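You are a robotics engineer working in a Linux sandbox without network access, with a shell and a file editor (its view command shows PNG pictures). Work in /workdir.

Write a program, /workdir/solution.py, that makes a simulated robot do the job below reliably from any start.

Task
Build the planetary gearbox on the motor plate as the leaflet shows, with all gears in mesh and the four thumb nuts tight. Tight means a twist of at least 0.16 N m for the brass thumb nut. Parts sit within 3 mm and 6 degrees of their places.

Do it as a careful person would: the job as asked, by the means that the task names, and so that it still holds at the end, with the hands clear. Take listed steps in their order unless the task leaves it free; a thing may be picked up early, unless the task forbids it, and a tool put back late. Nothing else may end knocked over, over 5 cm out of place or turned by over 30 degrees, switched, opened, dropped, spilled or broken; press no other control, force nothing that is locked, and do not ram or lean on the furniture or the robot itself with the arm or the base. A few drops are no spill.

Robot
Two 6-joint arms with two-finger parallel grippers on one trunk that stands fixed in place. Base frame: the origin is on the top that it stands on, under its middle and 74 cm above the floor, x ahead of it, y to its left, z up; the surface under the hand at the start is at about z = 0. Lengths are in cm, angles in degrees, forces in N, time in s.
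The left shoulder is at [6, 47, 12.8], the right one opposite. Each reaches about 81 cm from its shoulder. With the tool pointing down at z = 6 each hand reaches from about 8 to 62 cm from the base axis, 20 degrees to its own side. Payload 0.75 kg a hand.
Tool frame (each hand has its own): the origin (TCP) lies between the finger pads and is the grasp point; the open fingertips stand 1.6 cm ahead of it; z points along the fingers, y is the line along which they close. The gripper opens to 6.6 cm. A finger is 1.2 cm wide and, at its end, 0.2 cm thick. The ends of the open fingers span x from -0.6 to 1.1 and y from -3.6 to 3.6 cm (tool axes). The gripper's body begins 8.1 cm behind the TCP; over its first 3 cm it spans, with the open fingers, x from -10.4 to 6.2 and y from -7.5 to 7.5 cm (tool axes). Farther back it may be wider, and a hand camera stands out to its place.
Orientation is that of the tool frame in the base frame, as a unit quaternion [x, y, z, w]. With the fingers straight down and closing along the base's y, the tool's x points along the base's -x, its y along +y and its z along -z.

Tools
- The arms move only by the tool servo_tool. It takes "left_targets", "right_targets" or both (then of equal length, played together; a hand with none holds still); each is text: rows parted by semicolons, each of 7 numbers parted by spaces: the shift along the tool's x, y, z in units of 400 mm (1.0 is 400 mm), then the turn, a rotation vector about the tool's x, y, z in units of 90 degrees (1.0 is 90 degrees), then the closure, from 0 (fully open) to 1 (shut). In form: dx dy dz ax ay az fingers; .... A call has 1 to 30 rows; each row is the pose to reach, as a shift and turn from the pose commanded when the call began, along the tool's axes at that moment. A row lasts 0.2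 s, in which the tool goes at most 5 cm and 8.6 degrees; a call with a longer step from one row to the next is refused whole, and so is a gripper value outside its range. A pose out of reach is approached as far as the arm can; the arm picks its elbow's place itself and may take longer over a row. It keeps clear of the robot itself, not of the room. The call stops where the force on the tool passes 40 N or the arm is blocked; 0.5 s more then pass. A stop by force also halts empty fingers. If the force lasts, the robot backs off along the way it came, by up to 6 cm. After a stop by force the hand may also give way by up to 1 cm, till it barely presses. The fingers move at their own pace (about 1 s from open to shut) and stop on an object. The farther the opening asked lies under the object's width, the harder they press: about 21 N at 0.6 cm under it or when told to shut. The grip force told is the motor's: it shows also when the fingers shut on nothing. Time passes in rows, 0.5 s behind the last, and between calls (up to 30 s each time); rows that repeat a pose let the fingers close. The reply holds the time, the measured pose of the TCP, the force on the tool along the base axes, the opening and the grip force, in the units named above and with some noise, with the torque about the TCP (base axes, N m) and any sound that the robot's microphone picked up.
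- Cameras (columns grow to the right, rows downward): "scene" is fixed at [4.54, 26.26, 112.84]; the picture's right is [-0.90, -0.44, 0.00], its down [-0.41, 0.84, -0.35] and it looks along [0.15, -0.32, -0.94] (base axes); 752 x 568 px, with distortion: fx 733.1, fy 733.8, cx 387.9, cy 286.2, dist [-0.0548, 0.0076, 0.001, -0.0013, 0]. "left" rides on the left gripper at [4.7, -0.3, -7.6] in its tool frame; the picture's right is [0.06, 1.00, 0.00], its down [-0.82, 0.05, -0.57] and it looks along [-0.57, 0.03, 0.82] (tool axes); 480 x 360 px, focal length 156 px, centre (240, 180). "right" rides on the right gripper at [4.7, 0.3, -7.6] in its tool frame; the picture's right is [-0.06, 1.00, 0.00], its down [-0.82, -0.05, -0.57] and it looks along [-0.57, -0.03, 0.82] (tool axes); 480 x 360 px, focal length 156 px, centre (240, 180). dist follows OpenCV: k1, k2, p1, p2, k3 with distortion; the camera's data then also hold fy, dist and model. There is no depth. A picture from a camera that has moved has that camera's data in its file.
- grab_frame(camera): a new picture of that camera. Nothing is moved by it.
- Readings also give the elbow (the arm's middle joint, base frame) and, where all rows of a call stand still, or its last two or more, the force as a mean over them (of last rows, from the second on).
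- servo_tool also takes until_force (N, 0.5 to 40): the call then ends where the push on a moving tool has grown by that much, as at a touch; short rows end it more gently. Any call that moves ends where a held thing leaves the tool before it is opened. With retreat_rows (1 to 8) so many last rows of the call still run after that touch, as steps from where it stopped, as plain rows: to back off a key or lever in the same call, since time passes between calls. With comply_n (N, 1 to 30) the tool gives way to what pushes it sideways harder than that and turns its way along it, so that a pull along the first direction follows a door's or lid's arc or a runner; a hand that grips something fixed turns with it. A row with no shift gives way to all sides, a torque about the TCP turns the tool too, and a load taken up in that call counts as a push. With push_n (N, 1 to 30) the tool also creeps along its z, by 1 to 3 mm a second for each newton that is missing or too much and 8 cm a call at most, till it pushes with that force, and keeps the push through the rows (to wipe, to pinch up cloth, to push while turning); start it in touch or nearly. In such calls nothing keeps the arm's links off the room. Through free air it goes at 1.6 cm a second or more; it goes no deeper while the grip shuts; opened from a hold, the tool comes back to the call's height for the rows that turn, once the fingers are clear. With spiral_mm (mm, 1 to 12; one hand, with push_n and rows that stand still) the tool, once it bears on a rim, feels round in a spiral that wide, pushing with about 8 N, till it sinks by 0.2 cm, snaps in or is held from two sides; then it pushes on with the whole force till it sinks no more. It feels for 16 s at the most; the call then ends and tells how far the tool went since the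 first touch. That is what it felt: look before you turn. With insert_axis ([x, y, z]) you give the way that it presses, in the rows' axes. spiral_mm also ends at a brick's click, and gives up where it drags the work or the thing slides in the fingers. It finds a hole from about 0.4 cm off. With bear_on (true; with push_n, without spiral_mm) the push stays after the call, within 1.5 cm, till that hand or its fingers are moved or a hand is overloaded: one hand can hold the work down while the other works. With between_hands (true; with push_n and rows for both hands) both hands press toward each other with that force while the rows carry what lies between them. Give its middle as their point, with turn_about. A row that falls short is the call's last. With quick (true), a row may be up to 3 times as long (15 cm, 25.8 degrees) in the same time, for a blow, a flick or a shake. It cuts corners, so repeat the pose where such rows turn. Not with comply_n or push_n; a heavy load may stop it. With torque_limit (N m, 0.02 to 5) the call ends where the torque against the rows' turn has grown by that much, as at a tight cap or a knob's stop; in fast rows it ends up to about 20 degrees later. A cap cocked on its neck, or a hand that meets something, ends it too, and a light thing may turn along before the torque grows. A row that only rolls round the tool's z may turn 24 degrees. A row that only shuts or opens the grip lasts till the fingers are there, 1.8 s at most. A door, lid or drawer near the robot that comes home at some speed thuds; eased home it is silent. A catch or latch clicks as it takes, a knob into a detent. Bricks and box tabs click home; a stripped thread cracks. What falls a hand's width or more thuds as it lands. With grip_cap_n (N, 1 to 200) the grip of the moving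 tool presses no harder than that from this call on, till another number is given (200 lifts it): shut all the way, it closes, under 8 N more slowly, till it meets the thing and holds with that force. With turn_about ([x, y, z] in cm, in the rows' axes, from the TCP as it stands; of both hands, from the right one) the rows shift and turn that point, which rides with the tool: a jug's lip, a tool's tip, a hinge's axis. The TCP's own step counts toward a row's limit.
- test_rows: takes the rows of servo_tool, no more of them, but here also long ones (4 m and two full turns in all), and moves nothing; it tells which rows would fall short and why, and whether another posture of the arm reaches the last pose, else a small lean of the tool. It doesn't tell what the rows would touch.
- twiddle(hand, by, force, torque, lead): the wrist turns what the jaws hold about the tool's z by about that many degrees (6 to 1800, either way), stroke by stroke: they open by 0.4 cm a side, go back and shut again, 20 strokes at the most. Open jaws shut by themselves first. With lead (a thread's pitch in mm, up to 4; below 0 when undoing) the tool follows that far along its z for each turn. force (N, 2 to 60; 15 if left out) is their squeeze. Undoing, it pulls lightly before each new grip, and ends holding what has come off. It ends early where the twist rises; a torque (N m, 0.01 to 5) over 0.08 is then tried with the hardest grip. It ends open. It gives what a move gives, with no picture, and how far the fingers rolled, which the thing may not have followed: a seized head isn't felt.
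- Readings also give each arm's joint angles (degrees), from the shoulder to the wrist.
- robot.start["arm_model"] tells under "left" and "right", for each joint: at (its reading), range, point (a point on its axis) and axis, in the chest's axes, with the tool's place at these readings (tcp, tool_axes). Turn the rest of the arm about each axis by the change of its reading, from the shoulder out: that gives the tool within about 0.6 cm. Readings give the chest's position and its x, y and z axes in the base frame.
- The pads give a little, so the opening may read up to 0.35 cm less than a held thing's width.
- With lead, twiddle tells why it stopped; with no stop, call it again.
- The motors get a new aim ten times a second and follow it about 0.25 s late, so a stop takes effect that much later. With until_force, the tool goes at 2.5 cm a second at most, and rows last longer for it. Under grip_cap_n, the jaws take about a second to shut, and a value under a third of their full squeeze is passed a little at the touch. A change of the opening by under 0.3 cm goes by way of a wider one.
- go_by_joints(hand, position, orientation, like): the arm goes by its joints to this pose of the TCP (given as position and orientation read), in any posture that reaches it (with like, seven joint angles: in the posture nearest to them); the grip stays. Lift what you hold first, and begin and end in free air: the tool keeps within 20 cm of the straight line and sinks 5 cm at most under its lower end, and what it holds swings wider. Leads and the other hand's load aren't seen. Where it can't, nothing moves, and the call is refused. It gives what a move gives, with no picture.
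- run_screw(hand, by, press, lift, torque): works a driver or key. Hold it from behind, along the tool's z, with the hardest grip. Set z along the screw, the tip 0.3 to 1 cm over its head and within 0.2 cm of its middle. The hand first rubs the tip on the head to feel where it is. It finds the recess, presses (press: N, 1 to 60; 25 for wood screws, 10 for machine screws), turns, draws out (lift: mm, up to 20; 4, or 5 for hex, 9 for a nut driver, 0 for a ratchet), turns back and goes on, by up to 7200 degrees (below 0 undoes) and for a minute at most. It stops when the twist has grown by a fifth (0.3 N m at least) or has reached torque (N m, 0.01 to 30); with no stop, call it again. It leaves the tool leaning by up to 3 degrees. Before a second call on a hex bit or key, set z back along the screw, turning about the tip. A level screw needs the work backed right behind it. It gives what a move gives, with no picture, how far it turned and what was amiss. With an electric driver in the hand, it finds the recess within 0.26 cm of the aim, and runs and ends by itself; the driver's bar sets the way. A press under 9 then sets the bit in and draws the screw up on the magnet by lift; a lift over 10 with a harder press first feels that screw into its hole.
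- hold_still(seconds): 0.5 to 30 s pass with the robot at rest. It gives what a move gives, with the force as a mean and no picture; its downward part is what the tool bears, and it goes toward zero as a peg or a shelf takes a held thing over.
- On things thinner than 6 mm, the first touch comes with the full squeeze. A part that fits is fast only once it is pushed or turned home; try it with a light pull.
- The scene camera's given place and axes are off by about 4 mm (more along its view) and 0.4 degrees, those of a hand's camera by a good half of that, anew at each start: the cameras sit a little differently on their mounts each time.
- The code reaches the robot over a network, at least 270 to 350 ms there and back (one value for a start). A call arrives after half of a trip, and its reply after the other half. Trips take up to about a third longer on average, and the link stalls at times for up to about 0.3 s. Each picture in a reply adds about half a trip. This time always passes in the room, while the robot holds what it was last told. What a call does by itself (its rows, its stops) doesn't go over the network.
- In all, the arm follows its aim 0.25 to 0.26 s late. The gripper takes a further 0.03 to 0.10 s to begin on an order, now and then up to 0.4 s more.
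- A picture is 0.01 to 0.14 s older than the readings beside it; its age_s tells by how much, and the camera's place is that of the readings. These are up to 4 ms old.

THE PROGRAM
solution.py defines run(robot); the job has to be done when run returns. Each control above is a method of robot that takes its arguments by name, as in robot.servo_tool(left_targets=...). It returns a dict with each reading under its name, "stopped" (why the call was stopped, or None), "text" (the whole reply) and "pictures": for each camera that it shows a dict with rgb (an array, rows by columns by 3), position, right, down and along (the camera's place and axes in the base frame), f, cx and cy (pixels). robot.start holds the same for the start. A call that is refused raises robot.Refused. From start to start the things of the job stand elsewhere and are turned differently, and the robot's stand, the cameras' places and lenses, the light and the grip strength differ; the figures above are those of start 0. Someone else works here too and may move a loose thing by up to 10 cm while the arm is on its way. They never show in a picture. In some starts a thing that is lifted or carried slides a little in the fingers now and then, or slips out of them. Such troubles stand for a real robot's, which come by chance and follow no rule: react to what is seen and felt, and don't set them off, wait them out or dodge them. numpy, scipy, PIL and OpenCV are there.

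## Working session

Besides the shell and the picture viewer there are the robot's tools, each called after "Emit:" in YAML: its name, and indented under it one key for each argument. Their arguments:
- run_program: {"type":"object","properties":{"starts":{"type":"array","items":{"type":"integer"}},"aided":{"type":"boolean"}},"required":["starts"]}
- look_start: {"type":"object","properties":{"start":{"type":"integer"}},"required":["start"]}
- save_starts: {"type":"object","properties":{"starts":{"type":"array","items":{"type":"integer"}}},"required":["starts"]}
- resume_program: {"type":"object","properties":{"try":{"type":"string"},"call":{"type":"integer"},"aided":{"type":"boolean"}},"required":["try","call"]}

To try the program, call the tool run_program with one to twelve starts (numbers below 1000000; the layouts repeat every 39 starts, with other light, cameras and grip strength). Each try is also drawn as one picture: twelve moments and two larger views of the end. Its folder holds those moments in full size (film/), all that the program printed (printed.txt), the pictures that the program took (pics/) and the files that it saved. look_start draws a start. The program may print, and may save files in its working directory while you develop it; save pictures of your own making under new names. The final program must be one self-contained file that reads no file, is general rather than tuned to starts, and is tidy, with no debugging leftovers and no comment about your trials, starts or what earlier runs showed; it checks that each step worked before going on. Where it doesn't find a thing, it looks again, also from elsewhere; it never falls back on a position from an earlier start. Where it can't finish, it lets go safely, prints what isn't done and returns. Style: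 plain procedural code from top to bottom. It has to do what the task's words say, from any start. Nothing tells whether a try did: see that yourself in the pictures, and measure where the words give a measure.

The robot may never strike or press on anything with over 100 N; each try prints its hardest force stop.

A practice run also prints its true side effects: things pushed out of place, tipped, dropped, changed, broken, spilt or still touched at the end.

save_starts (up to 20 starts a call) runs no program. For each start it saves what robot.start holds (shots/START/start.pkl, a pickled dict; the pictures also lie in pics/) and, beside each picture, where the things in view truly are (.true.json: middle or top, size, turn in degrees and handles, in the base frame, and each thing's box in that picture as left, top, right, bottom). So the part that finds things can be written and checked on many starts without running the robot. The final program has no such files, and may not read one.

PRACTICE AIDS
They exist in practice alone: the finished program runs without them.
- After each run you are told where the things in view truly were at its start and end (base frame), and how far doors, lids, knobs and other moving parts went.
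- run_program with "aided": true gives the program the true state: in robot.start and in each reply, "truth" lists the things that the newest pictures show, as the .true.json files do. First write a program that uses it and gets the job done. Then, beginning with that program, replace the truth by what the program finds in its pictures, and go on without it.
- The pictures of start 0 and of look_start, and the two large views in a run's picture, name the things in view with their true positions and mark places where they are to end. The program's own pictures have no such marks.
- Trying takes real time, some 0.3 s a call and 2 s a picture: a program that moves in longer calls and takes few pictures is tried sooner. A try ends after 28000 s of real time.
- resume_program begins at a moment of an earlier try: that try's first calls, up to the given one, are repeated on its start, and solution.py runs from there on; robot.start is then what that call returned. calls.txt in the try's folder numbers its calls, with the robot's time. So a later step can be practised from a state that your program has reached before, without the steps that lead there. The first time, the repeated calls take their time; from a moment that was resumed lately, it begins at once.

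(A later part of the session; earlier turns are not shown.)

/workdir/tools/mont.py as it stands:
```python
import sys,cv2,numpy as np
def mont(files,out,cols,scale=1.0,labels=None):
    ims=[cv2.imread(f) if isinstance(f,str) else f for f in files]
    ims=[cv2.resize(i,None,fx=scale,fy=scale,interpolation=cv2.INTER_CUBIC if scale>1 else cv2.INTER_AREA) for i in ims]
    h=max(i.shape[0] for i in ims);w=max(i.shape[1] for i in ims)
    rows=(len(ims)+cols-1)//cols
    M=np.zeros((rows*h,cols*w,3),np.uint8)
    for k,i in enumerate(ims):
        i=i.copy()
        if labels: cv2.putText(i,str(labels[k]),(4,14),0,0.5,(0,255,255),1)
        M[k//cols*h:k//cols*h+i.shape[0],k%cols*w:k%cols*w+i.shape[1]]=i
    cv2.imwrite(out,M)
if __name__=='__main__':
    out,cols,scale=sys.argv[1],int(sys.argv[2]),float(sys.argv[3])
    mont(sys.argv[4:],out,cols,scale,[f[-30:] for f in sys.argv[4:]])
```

View /workdir/view/a.png

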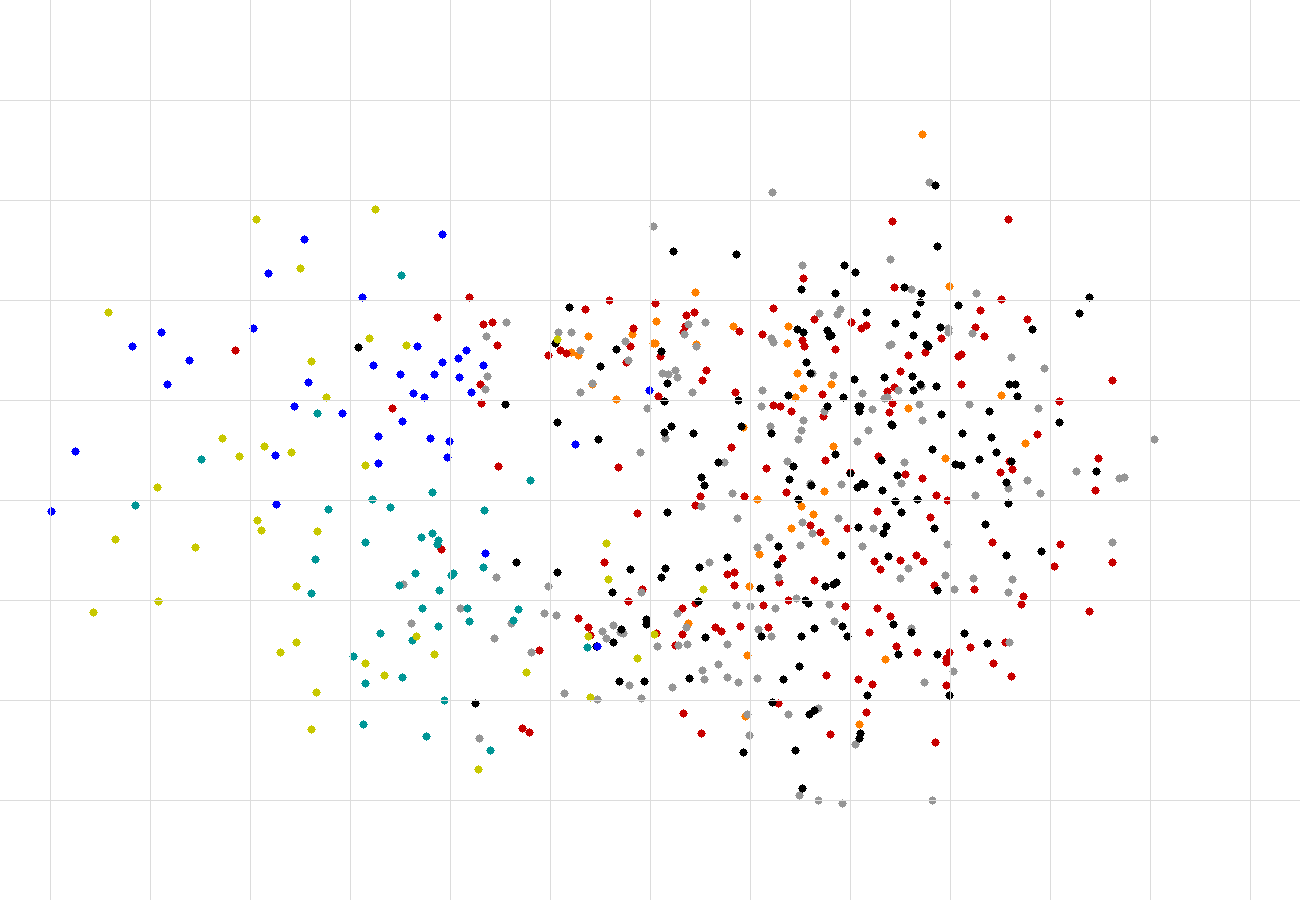

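```bash
cd /workdir; cat > tools/geo.py <<'E'
import numpy as np,cv2,pickle,json
def ray(p,uv):
    uv=np.array(uv,float).reshape(-1,1,2)
    K=np.array([[p['f'],0,p['cx']],[0,p.get('fy',p['f']),p['cy']],[0,0,1]])
    n=cv2.undistortPoints(uv,K,np.array(p.get('dist',np.zeros(5)),float)).reshape(-1,2)
    return n[:,:1]*np.array(p['right'])+n[:,1:]*np.array(p['down'])+np.array(p['along'])
def onz(p,uv,z):
    d=ray(p,uv);o=np.array(p['position']);return o+d*((z-o[2])/d[:,2:])
def proj(p,X):
    X=np.array(X,float).reshape(-1,3)-np.array(p['position'])
    c=np.stack([X@np.array(p[k]) for k in('right','down','along')],1)
    K=np.array([[p['f'],0,p['cx']],[0,p.get('fy',p['f']),p['cy']],[0,0,1]])
    return cv2.projectPoints(c,np.zeros(3),np.zeros(3),K,np.array(p.get('dist',np.zeros(5)),float))[0].reshape(-1,2)
def ortho(p,z=0,ppc=8,x=(-10,80),y=(-70,80)):
    xs=x[1]-np.arange(int((x[1]-x[0])*ppc))/ppc;ys=y[1]-np.arange(int((y[1]-y[0])*ppc))/ppc
    X,Y=np.meshgrid(xs,ys,indexing='ij')
    uv=proj(p,np.stack([X,Y,X*0+z],-1)).reshape(X.shape+(2,)).astype(np.float32)
    return cv2.remap(p['rgb'],uv[...,0],uv[...,1],cv2.INTER_CUBIC)
def st(s): return pickle.load(open(f'/workdir/shots/{s}/start.pkl','rb'))
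E
python3 - <<'E'
import sys;sys.path.insert(0,'tools')
from geo import *
from mont import mont
p=st(2)['pictures']['scene']
print(onz(p,[(247,232),(424,162),(358,270),(422,430)],0))
mont([ortho(st(s)['pictures']['scene'],ppc=5)[...,::-1] for s in (2,6,10,15,16,20)],'view/a.png',2,1,(2,6,10,15,16,20))
E
```

```text
[[ 53.42359615  16.73847957   0.        ]
 [ 54.45811295 -24.74557448   0.        ]
 [ 36.46020332  -2.03039636   0.        ]
 [  0.90604158  -1.46764496   0.        ]]
```

View /workdir/view/a.png

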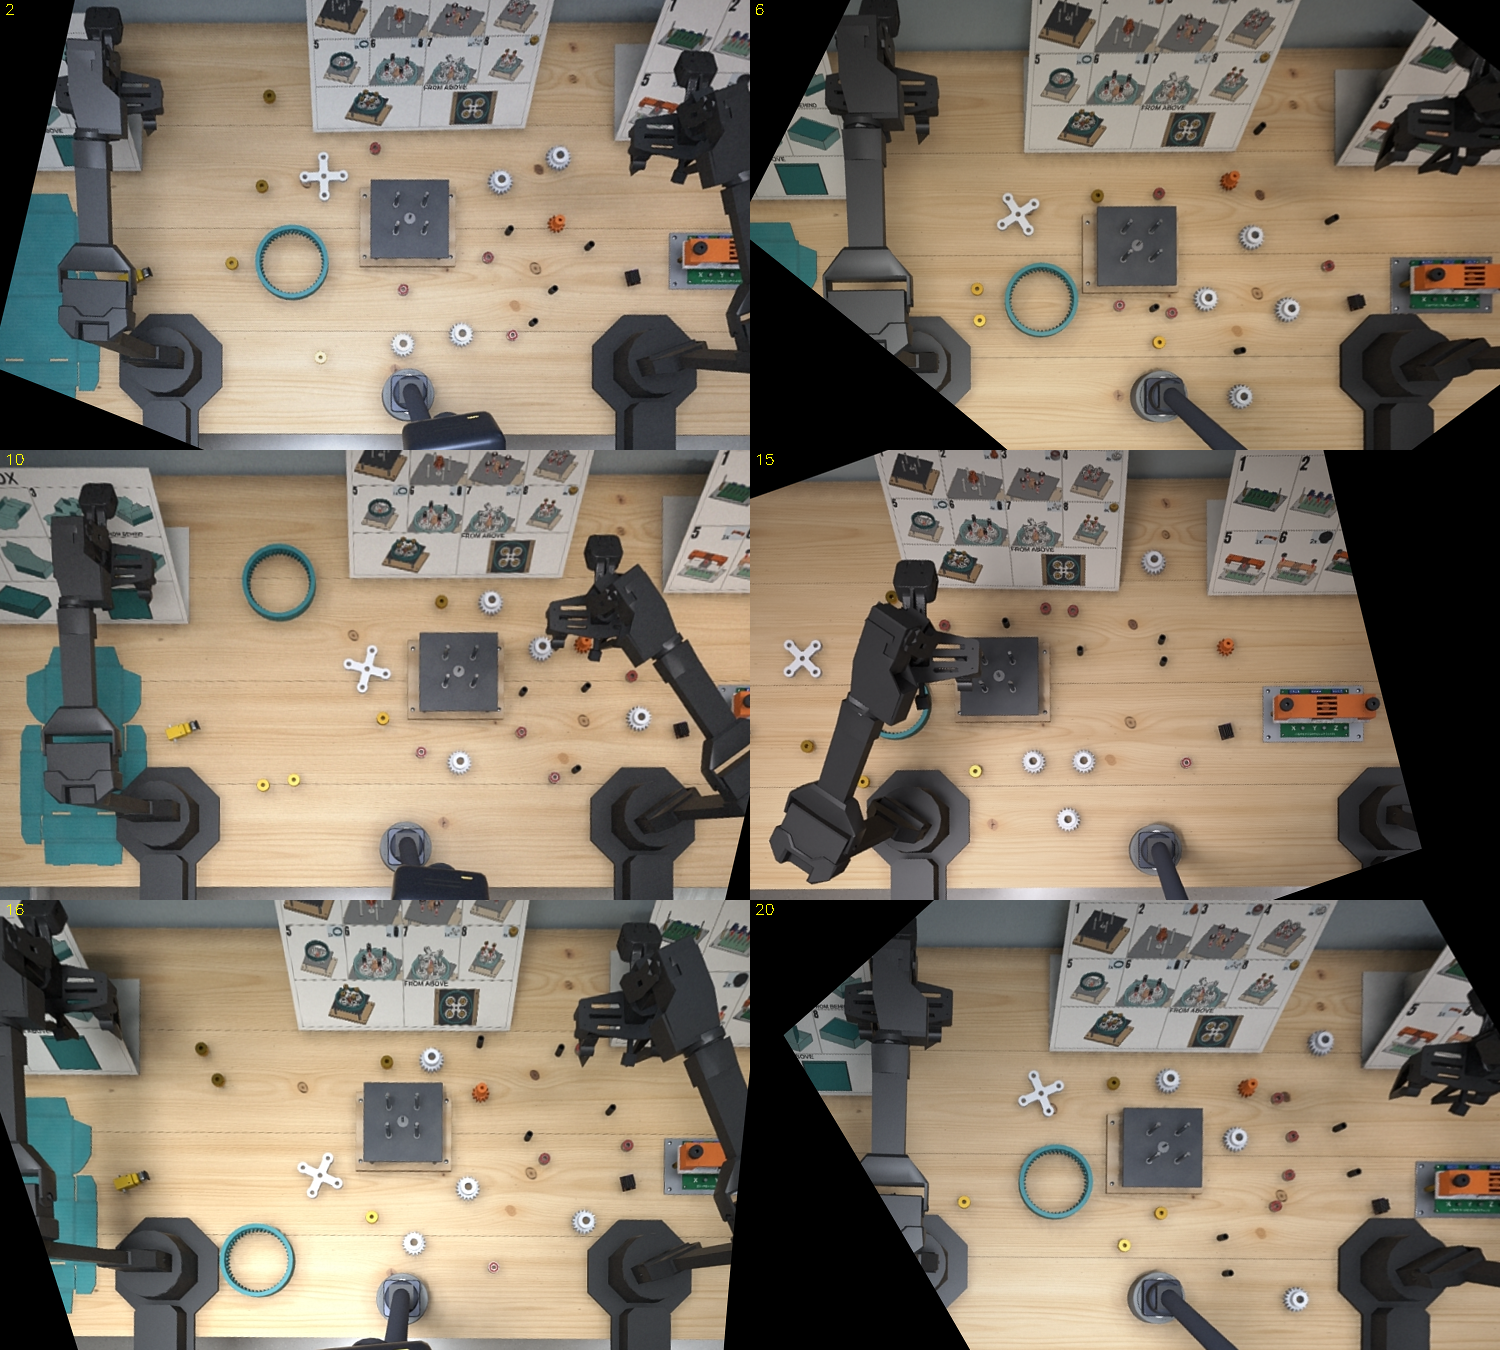

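```bash
cd /workdir; cat > solution.py <<'E'
import numpy as np, time, pickle
from scipy.spatial.transform import Rotation as Rot
def run(robot):
    s=robot.start
    cmd={h:[np.array(s[h+'_position'],float),Rot.from_quat(s[h+'_orientation'])] for h in('left','right')}
    def move(h,p,R,g=0,**k):
        p0,R0=cmd[h]
        d=R0.inv().apply(np.array(p)-p0); rv=(R0.inv()*R).as_rotvec()
        n=int(max(1,np.ceil(np.linalg.norm(d)/3),np.ceil(np.degrees(np.linalg.norm(rv))/7)))
        rows=[list(d*i/n/40)+list(np.degrees(rv)*i/n/90)+[g] for i in range(1,n+1)]
        t=time.time()
        r=robot.servo_tool(**{h+'_targets':';'.join(' '.join('%.5f'%v for v in x) for x in rows)},**k)
        print('---',h,p,n,time.time()-t,list(r['pictures']),list(r));print(r['text'])
        cmd[h]=[np.array(p,float),R]
        return r
    D=Rot.from_quat([0,1,0,0])
    print(s.get('truth'))
    move('right',[30,-47,30],D)
    T=Rot.from_euler('y',-35,degrees=True)*D
    move('left',[39,10,28],T)
    for p in([48,0,24],[56,8,25],[56,-4,25],[56,-14,25],[52,-14,17],[52,-4,17],[52,8,17],[48,8,12],[48,-12,12]):
        r=move('left',p,T)
        t=time.time();r=robot.grab_frame(camera='left');print(time.time()-t,r['text'],list(r))
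    move('left',[39,-12,20],T)
    move('left',[36,-2,18],D)
    r=robot.grab_frame(camera='left')
    move('left',[36,-2,14],D)
    r=robot.grab_frame(camera='left')
    r=robot.grab_frame(camera='scene')
    print(r.get('truth'))
E
```

```text
(no output)
```

Emit:
run_program:
  starts: [2]
  aided: true

```text
start 2: the program ran to its end; ended at 30 s after 26 calls; force stops 0; side effects: none; picture: runs/005_start2/film.png
truly, at the start (base frame, cm): sun gear middle [34.2, -29.5, 1.7], turned 80.0 degrees; planet bearing middle [27.5, -16.0, 0.6], turned -174.0 degrees; planet gear middle [10.2, 0.9, 1.2], turned 71.0 degrees; pin spacer middle [32.7, -20.0, 1.3], turned -85.0 degrees; planet bearing middle [21.1, 0.8, 0.6], turned 140.0 degrees; planet gear middle [47.2, -29.8, 1.2], turned -169.0 degrees; pin spacer middle [21.0, -28.7, 1.3], turned -6.0 degrees; planet bearing middle [12.1, -20.8, 0.6], turned 116.0 degrees; planet gear middle [12.2, -10.7, 1.2], turned 61.0 degrees; pin spacer middle [29.7, -35.8, 1.3], turned -178.0 degrees; planet bearing middle [49.1, 6.5, 0.6], turned -75.0 degrees; planet gear middle [42.5, -18.3, 1.2], turned 152.0 degrees; pin spacer middle [14.6, -24.8, 1.3], turned -14.0 degrees; ring gear middle [26.3, 22.9, 1.2], turned -89.0 degrees; cross brace middle [43.5, 16.7, 0.5], turned -178.0 degrees; brass thumb nut middle [59.1, 27.5, 0.9], turned -176.0 degrees
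truly, at the end (base frame, cm): sun gear middle [34.2, -29.5, 1.7], turned 80.0 degrees; planet bearing middle [27.5, -16.0, 0.6], turned -174.0 degrees; planet gear middle [10.2, 0.9, 1.2], turned 71.0 degrees; pin spacer middle [32.7, -20.0, 1.3], turned -85.0 degrees; planet bearing middle [21.1, 0.8, 0.6], turned 140.0 degrees; planet gear middle [47.2, -29.8, 1.2], turned -169.0 degrees; pin spacer middle [21.0, -28.7, 1.3], turned -6.0 degrees; planet bearing middle [12.1, -20.8, 0.6], turned 116.0 degrees; planet gear middle [12.2, -10.7, 1.2], turned 61.0 degrees; pin spacer middle [29.7, -35.8, 1.3], turned -178.0 degrees; planet bearing middle [49.1, 6.5, 0.6], turned -75.0 degrees; planet gear middle [42.5, -18.3, 1.2], turned 152.0 degrees; pin spacer middle [14.6, -24.8, 1.3], turned -14.0 degrees; ring gear middle [26.3, 22.9, 1.2], turned -89.0 degrees; cross brace middle [43.5, 16.7, 0.5], turned -178.0 degrees; brass thumb nut middle [59.1, 27.5, 0.9], turned -176.0 degrees
0.001, 1.0, 0.001, 0.0]
right_wrist_force: [1.2, -0.1, 0.2]
right_wrist_torque: [0.01, 0.03, -0.04]
right_grip_width: 6.6
right_grasp_force: 0.0
right_joint angles: [-0.1, -21.0, 0.0, 97.6, 0.1, 103.4, 0.0]
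right_elbow: [0.8, -46.99, 42.9]
left joints allow a turn about the tool's z of: [210.0, -130.0]
chest position: [0.0, 0.01, 12.8]
chest axes: [[1.0, 0.0, 0.0], [0.0, 1.0, 0.0], [0.0, 0.0, 1.0]]
[{'name': 'sun gear', 'centre': [34.2, -29.5, 1.7], 'size': [3.4, 3.4, 3.3], 'yaw': 80.0, 'tilt': 0, 'foot_top_z': [0.0, 3.3]}, {'name': 'planet bearing', 'centre': [27.5, -16.0, 0.6], 'size': [2.2, 2.2, 1.1], 'yaw': -174.0, 'tilt': 0, 'foot_top_z': [0.0, 1.1]}, {'name': 'planet gear', 'centre': [10.2, 0.9, 1.2], 'size': [4.9, 4.9, 2.3], 'yaw': 71.0, 'tilt': 0, 'foot_top_z': [0.0, 2.3]}, {'name': 'pin spacer', 'centre': [32.7, -20.0, 1.3], 'size': [1.3, 1.3, 2.6], 'yaw': -85.0, 'tilt': 0, 'foot_top_z': [0.0, 2.6]}, {'name': 'planet bearing', 'centre': [21.1, 0.8, 0.6], 'size': [2.2, 2.2, 1.1], 'yaw': 140.0, 'tilt': 0, 'foot_top_z': [0.0, 1.1]}, {'name': 'planet gear', 'centre': [47.2, -29.8, 1.2], 'size': [4.9, 4.9, 2.3], 'yaw': -169.0, 'tilt': 0, 'foot_top_z': [0.0, 2.3]}, {'name': 'pin spacer', 'centre': [21.0, -28.7, 1.3], 'size': [1.3, 1.3, 2.6], 'yaw': -6.0, 'tilt': 0, 'foot_top_z': [0.0, 2.6]}, {'name': 'planet bearing', 'centre': [12.1, -20.8, 0.6], 'size': [2.2, 2.2, 1.1], 'yaw': 116.0, 'tilt': 0, 'foot_top_z': [0.0, 1.1]}, {'name': 'planet gear', 'centre': [12.2, -10.7, 1.2], 'size': [4.9, 4.9, 2.3], 'yaw': 61.0, 'tilt': 0, 'foot_top_z': [0.0, 2.3]}, {'name': 'pin spacer', 'centre': [29.7, -35.8, 1.3], 'size': [1.3, 1.3, 2.6], 'yaw': -178.0, 'tilt': 0, 'foot_top_z': [0.0, 2.6]}, {'name': 'planet bearing', 'centre': [49.1, 6.5, 0.6], 'size': [2.2, 2.2, 1.1], 'yaw': -75.0, 'tilt': 0, 'foot_top_z': [0.0, 1.1]}, {'name': 'planet gear', 'centre': [42.5, -18.3, 1.2], 'size': [4.9, 4.9, 2.3], 'yaw': 152.0, 'tilt': 0, 'foot_top_z': [0.0, 2.3]}, {'name': 'pin spacer', 'centre': [14.6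, -24.8, 1.3], 'size': [1.3, 1.3, 2.6], 'yaw': -14.0, 'tilt': 0, 'foot_top_z': [0.0, 2.6]}, {'name': 'ring gear', 'centre': [26.3, 22.9, 1.2], 'size': [14.4, 14.4, 2.4], 'yaw': -89.0, 'tilt': 0, 'foot_top_z': [0.0, 2.4]}, {'name': 'cross brace', 'centre': [43.5, 16.7, 0.5], 'size': [9.6, 9.6, 1.0], 'yaw': -178.0, 'tilt': 0, 'foot_top_z': [0.0, 1.0]}, {'name': 'brass thumb nut', 'centre': [59.1, 27.5, 0.9], 'size': [2.5, 2.5, 1.7], 'yaw': -176.0, 'tilt': 0, 'foot_top_z': [0.0, 1.7]}]
```

```bash
cd /workdir/runs/005_start2; ls . pics film; cat calls.txt | cut -c1-200; head -120 printed.txt | cut -c1-700
```

```text
.:
calls.txt
film
film.png
pics
printed.txt
solution.py

film:
00_0s.png
01_7s.png
02_7s.png
03_12s.png
04_12s.png
05_19s.png
06_19s.png
07_25s.png
08_25s.png
09_30s.png
10_30s.png
11_30s.png

pics:
000_left.json
000_left.png
000_right.json
000_right.png
000_scene.json
000_scene.png
005_left.json
005_left.png
007_left.json
007_left.png
009_left.json
009_left.png
012_left.json
012_left.png
014_left.json
014_left.png
016_left.json
016_left.png
019_left.json
019_left.png
021_left.json
021_left.png
023_left.json
023_left.png
027_left.json
027_left.png
029_left.json
029_left.png
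030_scene.json
030_scene.png
1 1.5 s servo_tool
2 5.0 s servo_tool
3 6.9 s servo_tool
4 7.2 s grab_frame
5 9.0 s servo_tool
6 9.4 s grab_frame
7 10.6 s servo_tool
8 11.0 s grab_frame
9 12.2 s servo_tool
10 12.5 s grab_frame
11 14.2 s servo_tool
12 14.5 s grab_frame
13 16.3 s servo_tool
14 16.7 s grab_frame
15 18.5 s servo_tool
16 18.9 s grab_frame
17 20.4 s servo_tool
18 20.8 s grab_frame
19 23.1 s servo_tool
20 23.4 s grab_frame
21 25.4 s servo_tool
22 27.3 s servo_tool
23 27.6 s grab_frame
24 29.0 s servo_tool
25 29.3 s grab_frame
26 29.8 s grab_frame
[{'name': 'sun gear', 'centre': [34.2, -29.5, 1.7], 'size': [3.4, 3.4, 3.3], 'yaw': 80.0, 'tilt': 0, 'foot_top_z': [0.0, 3.3]}, {'name': 'planet bearing', 'centre': [27.5, -16.0, 0.6], 'size': [2.2, 2.2, 1.1], 'yaw': -174.0, 'tilt': 0, 'foot_top_z': [0.0, 1.1]}, {'name': 'planet gear', 'centre': [10.2, 0.9, 1.2], 'size': [4.9, 4.9, 2.3], 'yaw': 71.0, 'tilt': 0, 'foot_top_z': [0.0, 2.3]}, {'name': 'pin spacer', 'centre': [32.7, -20.0, 1.3], 'size': [1.3, 1.3, 2.6], 'yaw': -85.0, 'tilt': 0, 'foot_top_z': [0.0, 2.6]}, {'name': 'planet bearing', 'centre': [21.1, 0.8, 0.6], 'size': [2.2, 2.2, 1.1], 'yaw': 140.0, 'tilt': 0, 'foot_top_z': [0.0, 1.1]}, {'name': 'planet gear', 'centre': [47.2, -29.8,
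--- right [30, -47, 30] 4 1.5933802127838135 [] ['stopped', 'text', 'clock', 'left_position', 'left_orientation', 'left_wrist_force', 'left_wrist_torque', 'left_grip_width', 'left_grasp_force', 'left_joint angles', 'left_elbow', 'right_position', 'right_orientation', 'right_wrist_force', 'right_wrist_torque', 'right_grip_width', 'right_grasp_force', 'right_joint angles', 'right_elbow', "right joints allow a turn about the tool's z of", 'chest position', 'chest axes', 'truth', 'pictures']
clock: 1.5
left_position: [39.73, 46.92, 30.27]
left_orientation: [0.0, 1.0, 0.001, -0.007]
left_wrist_force: [0.0, -0.9, 0.9]
left_wrist_torque: [-0.03, 0.11, 0.01]
left_grip_width: 6.6
left_grasp_force: 0.0
left_joint angles: [0.2, -2.0, 0.0, 78.0, -0.1, 104.8, 0.1]
left_elbow: [10.9, 47.0, 43.0]
right_position: [30.14, -46.96, 29.94]
right_orientation: [0.001, 1.0, 0.0, -0.001]
right_wrist_force: [2.6, 0.4, 1.9]
right_wrist_torque: [-0.02, 0.11, -0.04]
right_grip_width: 6.6
right_grasp_force: 0.2
right_joint angles: [0.1, -20.7, 0.0, 97.3, 0.0, 103.6, 0.2]
right_elbow: [1.0, -47.0, 43.0]
right joints allow a turn about the tool's z of: [170.0, -170.0]
chest position: [0.0, 0.01, 12.8]
chest axes: [[1.0, 0.0, 0.0], [0.0, 1.0, 0.0], [0.0, 0.0, 1.0]]
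--- left [39, 10, 28] 13 3.1722474098205566 [] ['stopped', 'text', 'clock', 'left_position', 'left_orientation', 'left_wrist_force', 'left_wrist_torque', 'left_grip_width', 'left_grasp_force', 'left_joint angles', 'left_elbow', 'right_position', 'right_orientation', 'right_wrist_force', 'right_wrist_torque', 'right_grip_width', 'right_grasp_force', 'right_joint angles', 'right_elbow', "left joints allow a turn about the tool's z of", 'chest position', 'chest axes', 'truth', 'pictures']
clock: 5.0
left_position: [38.81, 10.05, 27.59]
left_orientation: [0.006, 0.955, 0.005, 0.297]
left_wrist_force: [-2.2, 4.1, -1.4]
left_wrist_torque: [-0.04, 0.06, -0.01]
left_grip_width: 6.6
left_grasp_force: 0.0
left_joint angles: [59.9, 14.0, 0.0, 69.1, -30.2, 79.7, 60.1]
left_elbow: [12.5, 35.68, 40.49]
right_position: [30.1, -46.95, 29.89]
right_orientation: [0.001, 1.0, 0.001, -0.002]
right_wrist_force: [2.6, -1.1, 2.1]
right_wrist_torque: [-0.03, 0.05, 0.01]
right_grip_width: 6.6
right_grasp_force: 0.1
right_joint angles: [0.1, -20.7, 0.0, 97.4, 0.1, 103.6, 0.1]
right_elbow: [0.9, -47.0, 43.02]
left joints allow a turn about the tool's z of: [230.0, -110.0]
chest position: [0.0, 0.01, 12.8]
chest axes: [[1.0, 0.0, 0.0], [0.0, 1.0, 0.0], [0.0, 0.0, 1.0]]
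--- left [48, 0, 24] 5 1.9276349544525146 [] ['stopped', 'text', 'clock', 'left_position', 'left_orientation', 'left_wrist_force', 'left_wrist_torque', 'left_grip_width', 'left_grasp_force', 'left_joint angles', 'left_elbow', 'left hand out of reach, approached as far as the arm can', 'right_position', 'right_orientation', 'right_wrist_force', 'right_wrist_torque', 'right_grip_width', 'right_grasp_force', 'right_joint angles', 'right_elbow', "left joints allow a turn about the tool's z of", 'chest position', 'chest axes', 'truth', 'pictures']
clock: 6.9
left_position: [46.18, 1.79, 24.44]
left_orientation: [0.004, 0.953, 0.008, 0.304]
left_wrist_force: [-0.7, 2.1, -0.5]
left_wrist_torque: [-0.02, -0.11, -0.02]
left_grip_width: 6.6
left_grasp_force: 0.0
left_joint angles: [57.8, 49.8, 0.0, 14.3, -29.9, 95.1, 49.1]
left_elbow: [20.31, 24.41, 27.61]
left hand out of reach, approached as far as the arm can: row 5 (row 5: the arm is stretched; short by 2.8 cm and 0.0 degrees)
right_position: [30.09, -46.99, 29.89]
right_orientation: [0.0, 1.0, 0.001, -0.002]
right_wrist_force: [1.4, 0.6, 1.3]
right_wrist_torque: [-0.04, 0.05, -0.03]
right_grip_width: 6.6
right_grasp_force: 0.1
right_joint angles: [0.0, -20.8, 0.0, 97.4, 0.1, 103.5, 0.0]
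right_elbow: [0.9, -47.0, 43.02]
left joints allow a turn about the tool's z of: [220.0, -120.0]
chest position: [0.0, 0.01, 12.8]
chest axes: [[1.0, 0.0, 0.0], [0.0, 1.0, 0.0], [0.0, 0.0, 1.0]]
1.2940196990966797 taken ['stopped', 'text', 'taken', 'truth', 'pictures']
--- left [56, 8, 25] 4 0.7943723201751709 [] ['stopped', 'text', 'clock', 'left_position', 'left_orientation', 'left_wrist_force', 'left_wrist_torque', 'left_grip_width', 'left_grasp_force', 'left_joint angles', 'left_elbow', 'right_position', 'right_orientation', 'right_wrist_force', 'right_wrist_torque', 'right_grip_width', 'right_grasp_force', 'right_joint angles', 'right_elbow', "left joints allow a turn about the tool's z of", 'chest position', 'chest axes', 'truth', 'pictures']
clock: 9.0
left_position: [54.59, 9.99, 23.92]
left_orientation: [0.0, 0.956, 0.018, 0.292]
left_wrist_force: [4.9, -3.7, 1.7]
left_wrist_torque: [0.03, 0.06, 0.04]
left_grip_width: 6.6
left_grasp_force: 0.1
left_joint angles: [45.2, 42.6, 0.0, 28.8, -24.9, 85.1, 41.9]
left_elbow: [23.41, 29.49, 30.89]
right_position: [30.04, -46.98, 29.9]
right_orientation: [0.0, 1.0, 0.001, -0.002]
right_wrist_force: [2.2, 0.4, 1.7]
right_wrist_torque: [-0.06, 0.02, 0.0]
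right_grip_width: 6.6
right_grasp_force: 0.0
right_joint angles: [0.0, -20.8, 0.0, 97.5, 0.1, 103.5, 0.0]
right_elbow: [0.9, -47.0, 43.02]
left joints allow a turn about the tool's z of: [210.0, -130.0]
chest position: [0.0, 0.01, 12.8]
chest axes: [[1.0, 0.0, 0.0], [0.0, 1.0, 0.0], [0.0, 0.0, 1.0]]
0.4755401611328125 taken ['stopped', 'text', 'taken', 'truth', 'pictures']
--- left [56, -4, 25] 4 0.5512964725494385 [] ['stopped', 'text', 'clock', 'left_position', 'left_orientation', 'left_wrist_force', 'left_wrist_torque', 'left_grip_width', 'left_grasp_force', 'left_joint angles', 'left_elbow', 'left hand out of reach, approached as far as the arm can', 'right_position', 'right_orientation', 'right_wrist_force', 'right_wrist_torque', 'right_grip_width', 'right_grasp_force', 'right_joint angles', 'right_elbow', "left joints allow a turn about the tool's z of", 'chest position', 'chest axes', 'truth', 'pictures']
clock: 10.6
left_position: [54.25, 8.84, 25.42]
left_orientation: [0.002, 0.954, 0.005, 0.301]
left_wrist_force: [-1.8, 2.4, -1.1]
left_wrist_torque: [-0.11, -0.1, -0.05]
left_grip_width: 6.6
left_grasp_force: 0.1
left_joint angles: [46.2, 48.0, 0.0, 15.6, -24.9, 90.9, 39.8]
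left_elbow: [24.19, 27.99, 28.51]
left hand out of reach, approached as far as the arm can: row 1 (row 1: the arm is stretched; short by 1.9 cm and 0.0 degrees)
right_position: [30.03, -46.98, 29.9]
right_orientation: [0.0, 1.0, 0.001, -0.002]
right_wrist_force: [1.8, 0.4, 1.8]
right_wrist_torque: [-0.04, 0.05, 0.0]
right_grip_width: 6.6
right_grasp_force: 0.1
right_joint angles: [0.0, -20.8, 0.0, 97.5, 0.1, 103.5, 0.0]
right_elbow: [0.9, -47.0, 43.02]
left joints allow a turn about the tool's z of: [210.0, -130.0]
chest position: [0.0, 0.01, 12.8]
chest axes: [[1.0, 0.0, 0.0], [0.0, 1.0, 0.0], [0.0, 0.0, 1.0]]
0.4963524341583252 taken ['stopped', 'text', 'taken', 'truth', 'pictures']
--- left [56, -14, 25] 4 0.5219533443450928 [] ['stopped', 'text', 'clock', 'left_position', 'left_orientation', 'left_wrist_force', 'left_wrist_torque', 'left_grip_width', 'left_grasp_force', 'left_joint angles', 'left_elbow', 'left hand out of reach, approached as far as the arm can', 'right_position', 'right_orientation', 'right_wrist_force', 'right_wrist_torque', 'right_grip_width', 'right_grasp_force', 'right_joint angles', 'right_elbow', "left joints allow a turn about the tool's z of", 'chest position', 'chest axes', 'truth', 'pictures']
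clock: 12.2
left_position: [54.28, 8.77, 25.34]
left_orientation: [0.0, 0.954, 0.006, 0.301]
left_wrist_force: [-0.7, 2.7, -0.6]
left_wrist_torque: [-0.07, -0.03, -0.06]
left_grip_width: 6.6
left_grasp_force: 0.0
left_joint angles: [46.2, 48.8, 0.0, 14.3, -24.9, 91.4, 39.8]
```

View /workdir/runs/005_start2/film.png

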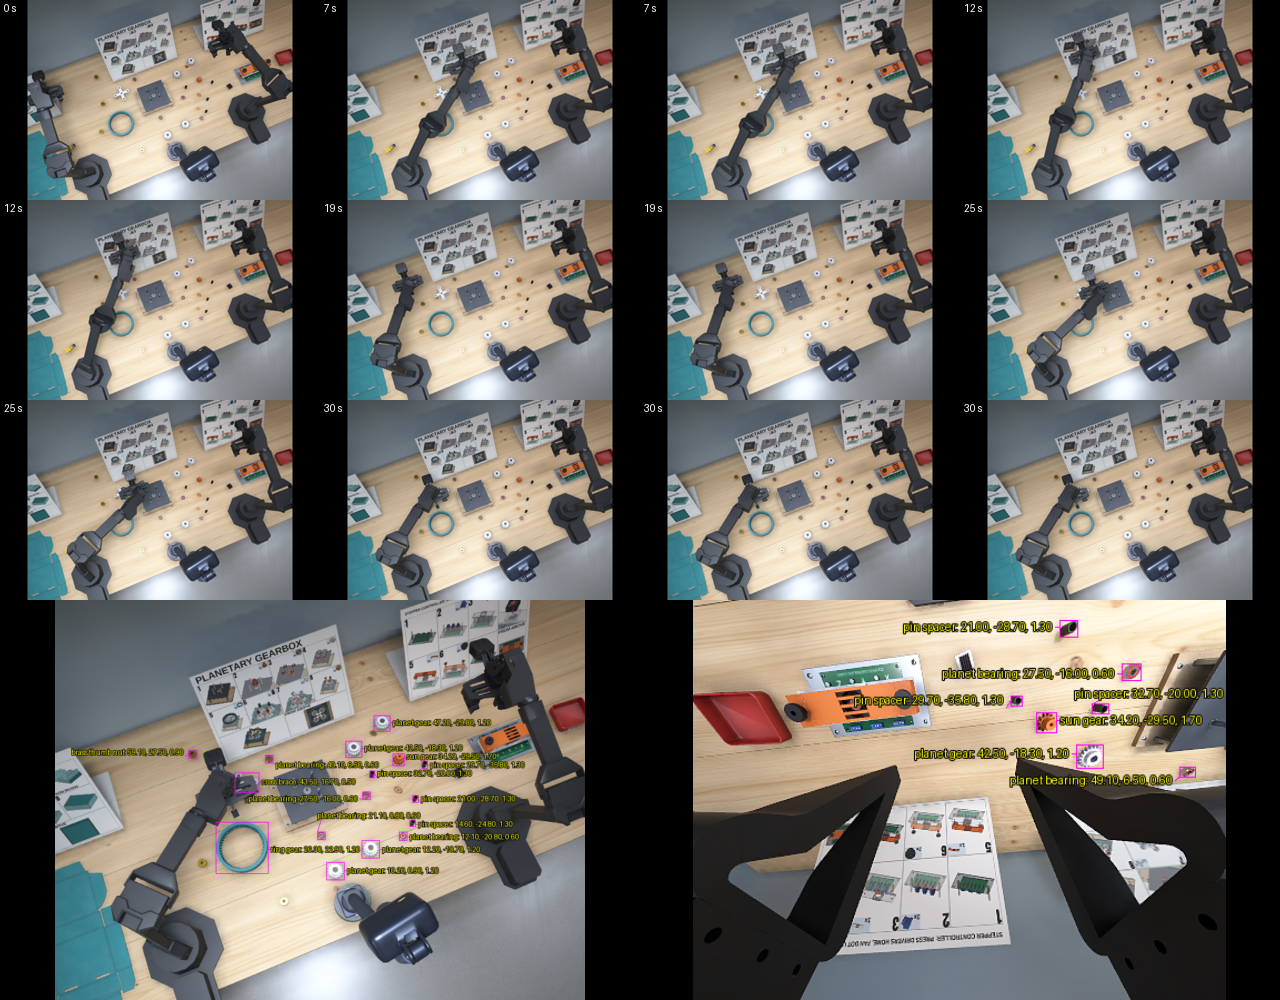

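```bash
cd /workdir; python3 - <<'E'
import sys;sys.path.insert(0,'tools')
from mont import mont
import cv2
fs=[f'runs/005_start2/pics/{k:03d}_left.png' for k in(5,7,9,14,21,23)]
mont([cv2.imread(f)[::-1,::-1] for f in fs],'view/a.png',2,1.6,fs)
E
```

```text
(no output)
```

View /workdir/view/a.png

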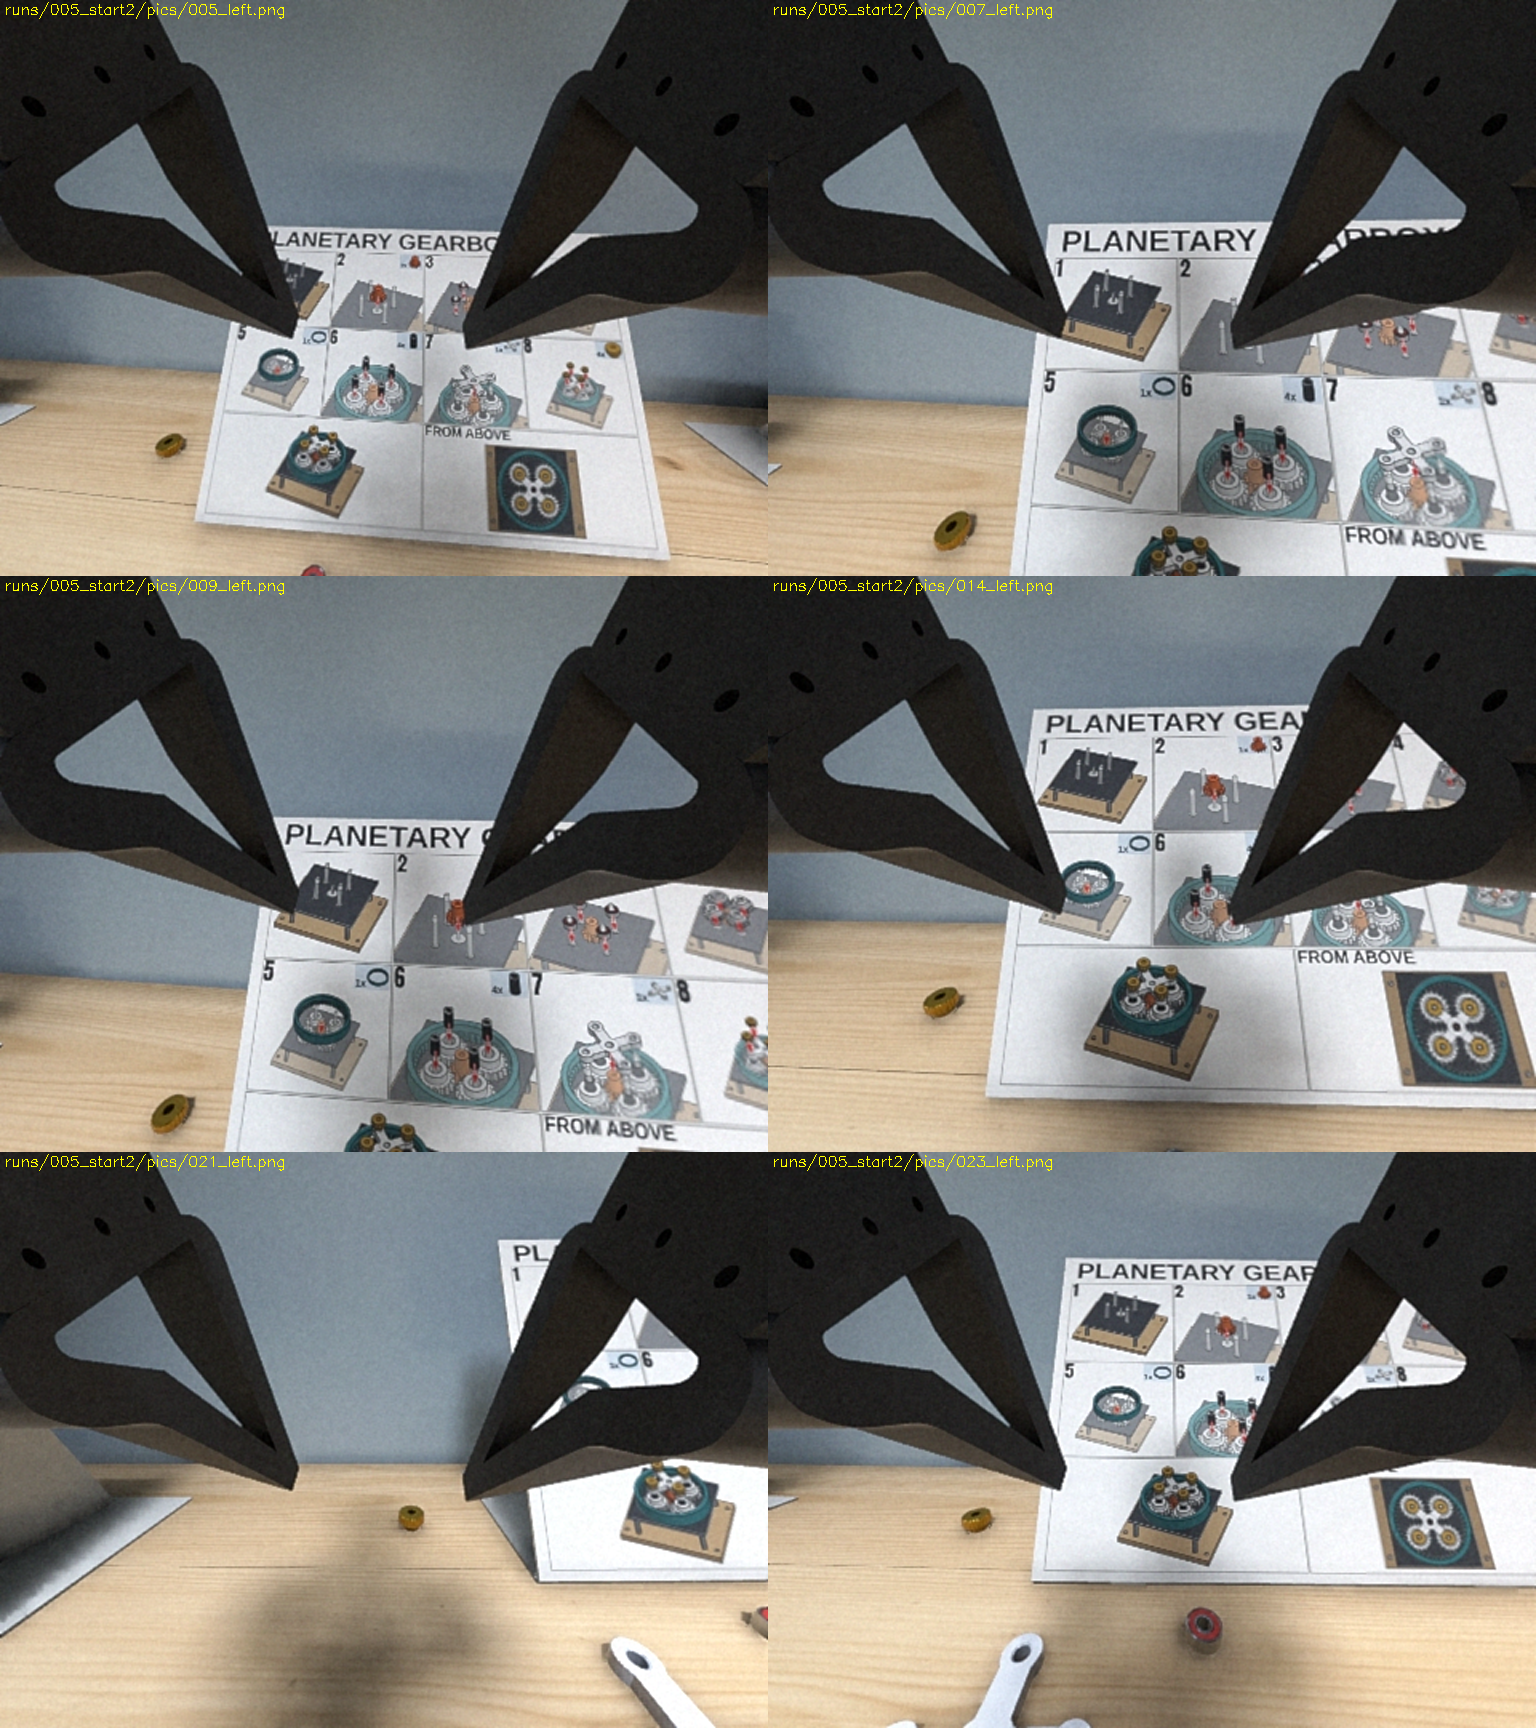

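```bash
cd /workdir; mkdir -p src exp; cat > src/devlib.py <<'E'
import numpy as np, time, pickle, cv2
from scipy.spatial.transform import Rotation as Rot
LOG=[]
CMD={}
G={}
class W: pass
w=W()
def init(robot):
    w.robot=robot; w.last=dict(robot.start)
    s=robot.start
    for h in('left','right'):
        CMD[h]=[np.array(s[h+'_position'],float),Rot.from_quat(s[h+'_orientation'])]
        G[h]=0 if s[h+'_grip_width']>6 else 1
    LOG.append(('start',{},s))
def call(name,**k):
    r=getattr(w.robot,name)(**k)
    LOG.append((name,k,r)); w.last.update(r)
    return r
def save(): pickle.dump(LOG,open('log.pkl','wb'))
def ori(yaw=0,tilt=0):
    return Rot.from_euler('z',yaw,degrees=True)*Rot.from_euler('y',-tilt,degrees=True)*Rot.from_quat([0,1,0,0])
def pos(h): return np.array(w.last[h+'_position'])
def rot(h): return Rot.from_quat(w.last[h+'_orientation'])
def sync(h): CMD[h]=[pos(h),rot(h)]
def extra(r,h):
    return {k:v for k,v in r.items() if not k.startswith(('left_','right_','chest','text','truth','pictures','clock','left joints','right joints','stopped'))}
def show(h,r,tag=''):
    print('%3d'%(len(LOG)-1),tag,h,'t',r['clock'],'cmd',CMD[h][0].round(2),'err',(pos(h)-CMD[h][0]).round(2),np.degrees((rot(h)*CMD[h][1].inv()).as_rotvec()).round(1),'F',r[h+'_wrist_force'],'T',r[h+'_wrist_torque'],'w',r[h+'_grip_width'],r[h+'_grasp_force'],r['stopped'],extra(r,h))
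def move(h,p=None,R=None,g=None,step=3,hold=0,n=None,**k):
    p0,R0=CMD[h]
    p=p0 if p is None else np.array(p,float); R=R0 if R is None else R
    if g is not None: G[h]=g
    d=R0.inv().apply(p-p0); rv=(R0.inv()*R).as_rotvec()
    if n is None: n=int(max(1,np.ceil(np.linalg.norm(d)/step),np.ceil(np.degrees(np.linalg.norm(rv))/8)))
    rows=[list(d*min(i,n)/n/40)+list(np.degrees(rv)*min(i,n)/n/90)+[G[h]] for i in range(1,n+hold+1)]
    r=call('servo_tool',**{h+'_targets':';'.join(' '.join('%.6f'%v for v in x) for x in rows)},**k)
    CMD[h]=[p,R]
    show(h,r)
    if r['stopped'] or any('out of reach' in k for k in r): sync(h)
    return r
def grab(c):
    r=call('grab_frame',camera=c); return r['pictures'][c]
E
cat > exp/e1.py <<'E'
def run(robot):
    init(robot)
    try:
        h='right'
        move('left',[30,47,30],ori(0))
        move(h,[30,-47,30],ori(0))
        grab('scene')
        for p,y,t in (([32,-25,22],0,0),([32,-6,20],0,0),([35.5,-2,16],0,0),([35.5,-2,13],0,0),([38,-2,13],0,0),([35.5,-2,13],57,0),([35.5,-2,13],100,0),([35.5,-2,13],145,0),([34,-5,13],57,20),([30,-10,11],57,35),([27,-14,9],57,35),([27,-14,9],57,0),([33,-15,9],90,35),([23,-2,11],0,30),([23,-2,11],-40,0)):
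            move(h,p,ori(y,t),hold=3); grab(h)
        move(h,[24,-12,12],ori(0))
        for p in ([27.5,-16,8],[27.5,-16,4],[27.5,-16,8],[32.7,-20,8],[32.7,-20,4.5],[32.7,-20,8],[34.2,-29.5,8],[34.2,-29.5,5],[36.2,-29.5,6],[36.2,-29.5,8],[42.5,-18.3,8],[42.5,-18.3,5],[42.5,-18.3,9]):
            move(h,p,ori(0),hold=3); grab(h)
        move(h,[35,-25,10],ori(0),hold=3)
        for i in range(4):
            r=call('hold_still',seconds=1); show(h,r)
        for ax in range(3):
            for d in (.05,.05,.1,.1,.2,-.05,-.05,-.1,-.1,-.2):
                move(h,CMD[h][0]+np.eye(3)[ax]*d,hold=2)
        for g in (0.25,0.5,0.75,1,0):
            move(h,g=g); grab(h)
        move(h,[30,-47,30],ori(0))
        h='left'
        for p in ([26.3,22.9,16],[26.3,22.9,8],[32,22.9,5],[32,22.9,10],[43.5,16.7,8],[43.5,16.7,4.5],[43.5,16.7,10],[59.1,27.5,8],[59.1,27.5,4.5],[50,27.5,12]):
            move(h,p,ori(0) if p[0]<50 else ori(0),hold=3); grab(h)
    finally: save()
E
cat src/devlib.py exp/e1.py > solution.py
```

```text
(no output)
```

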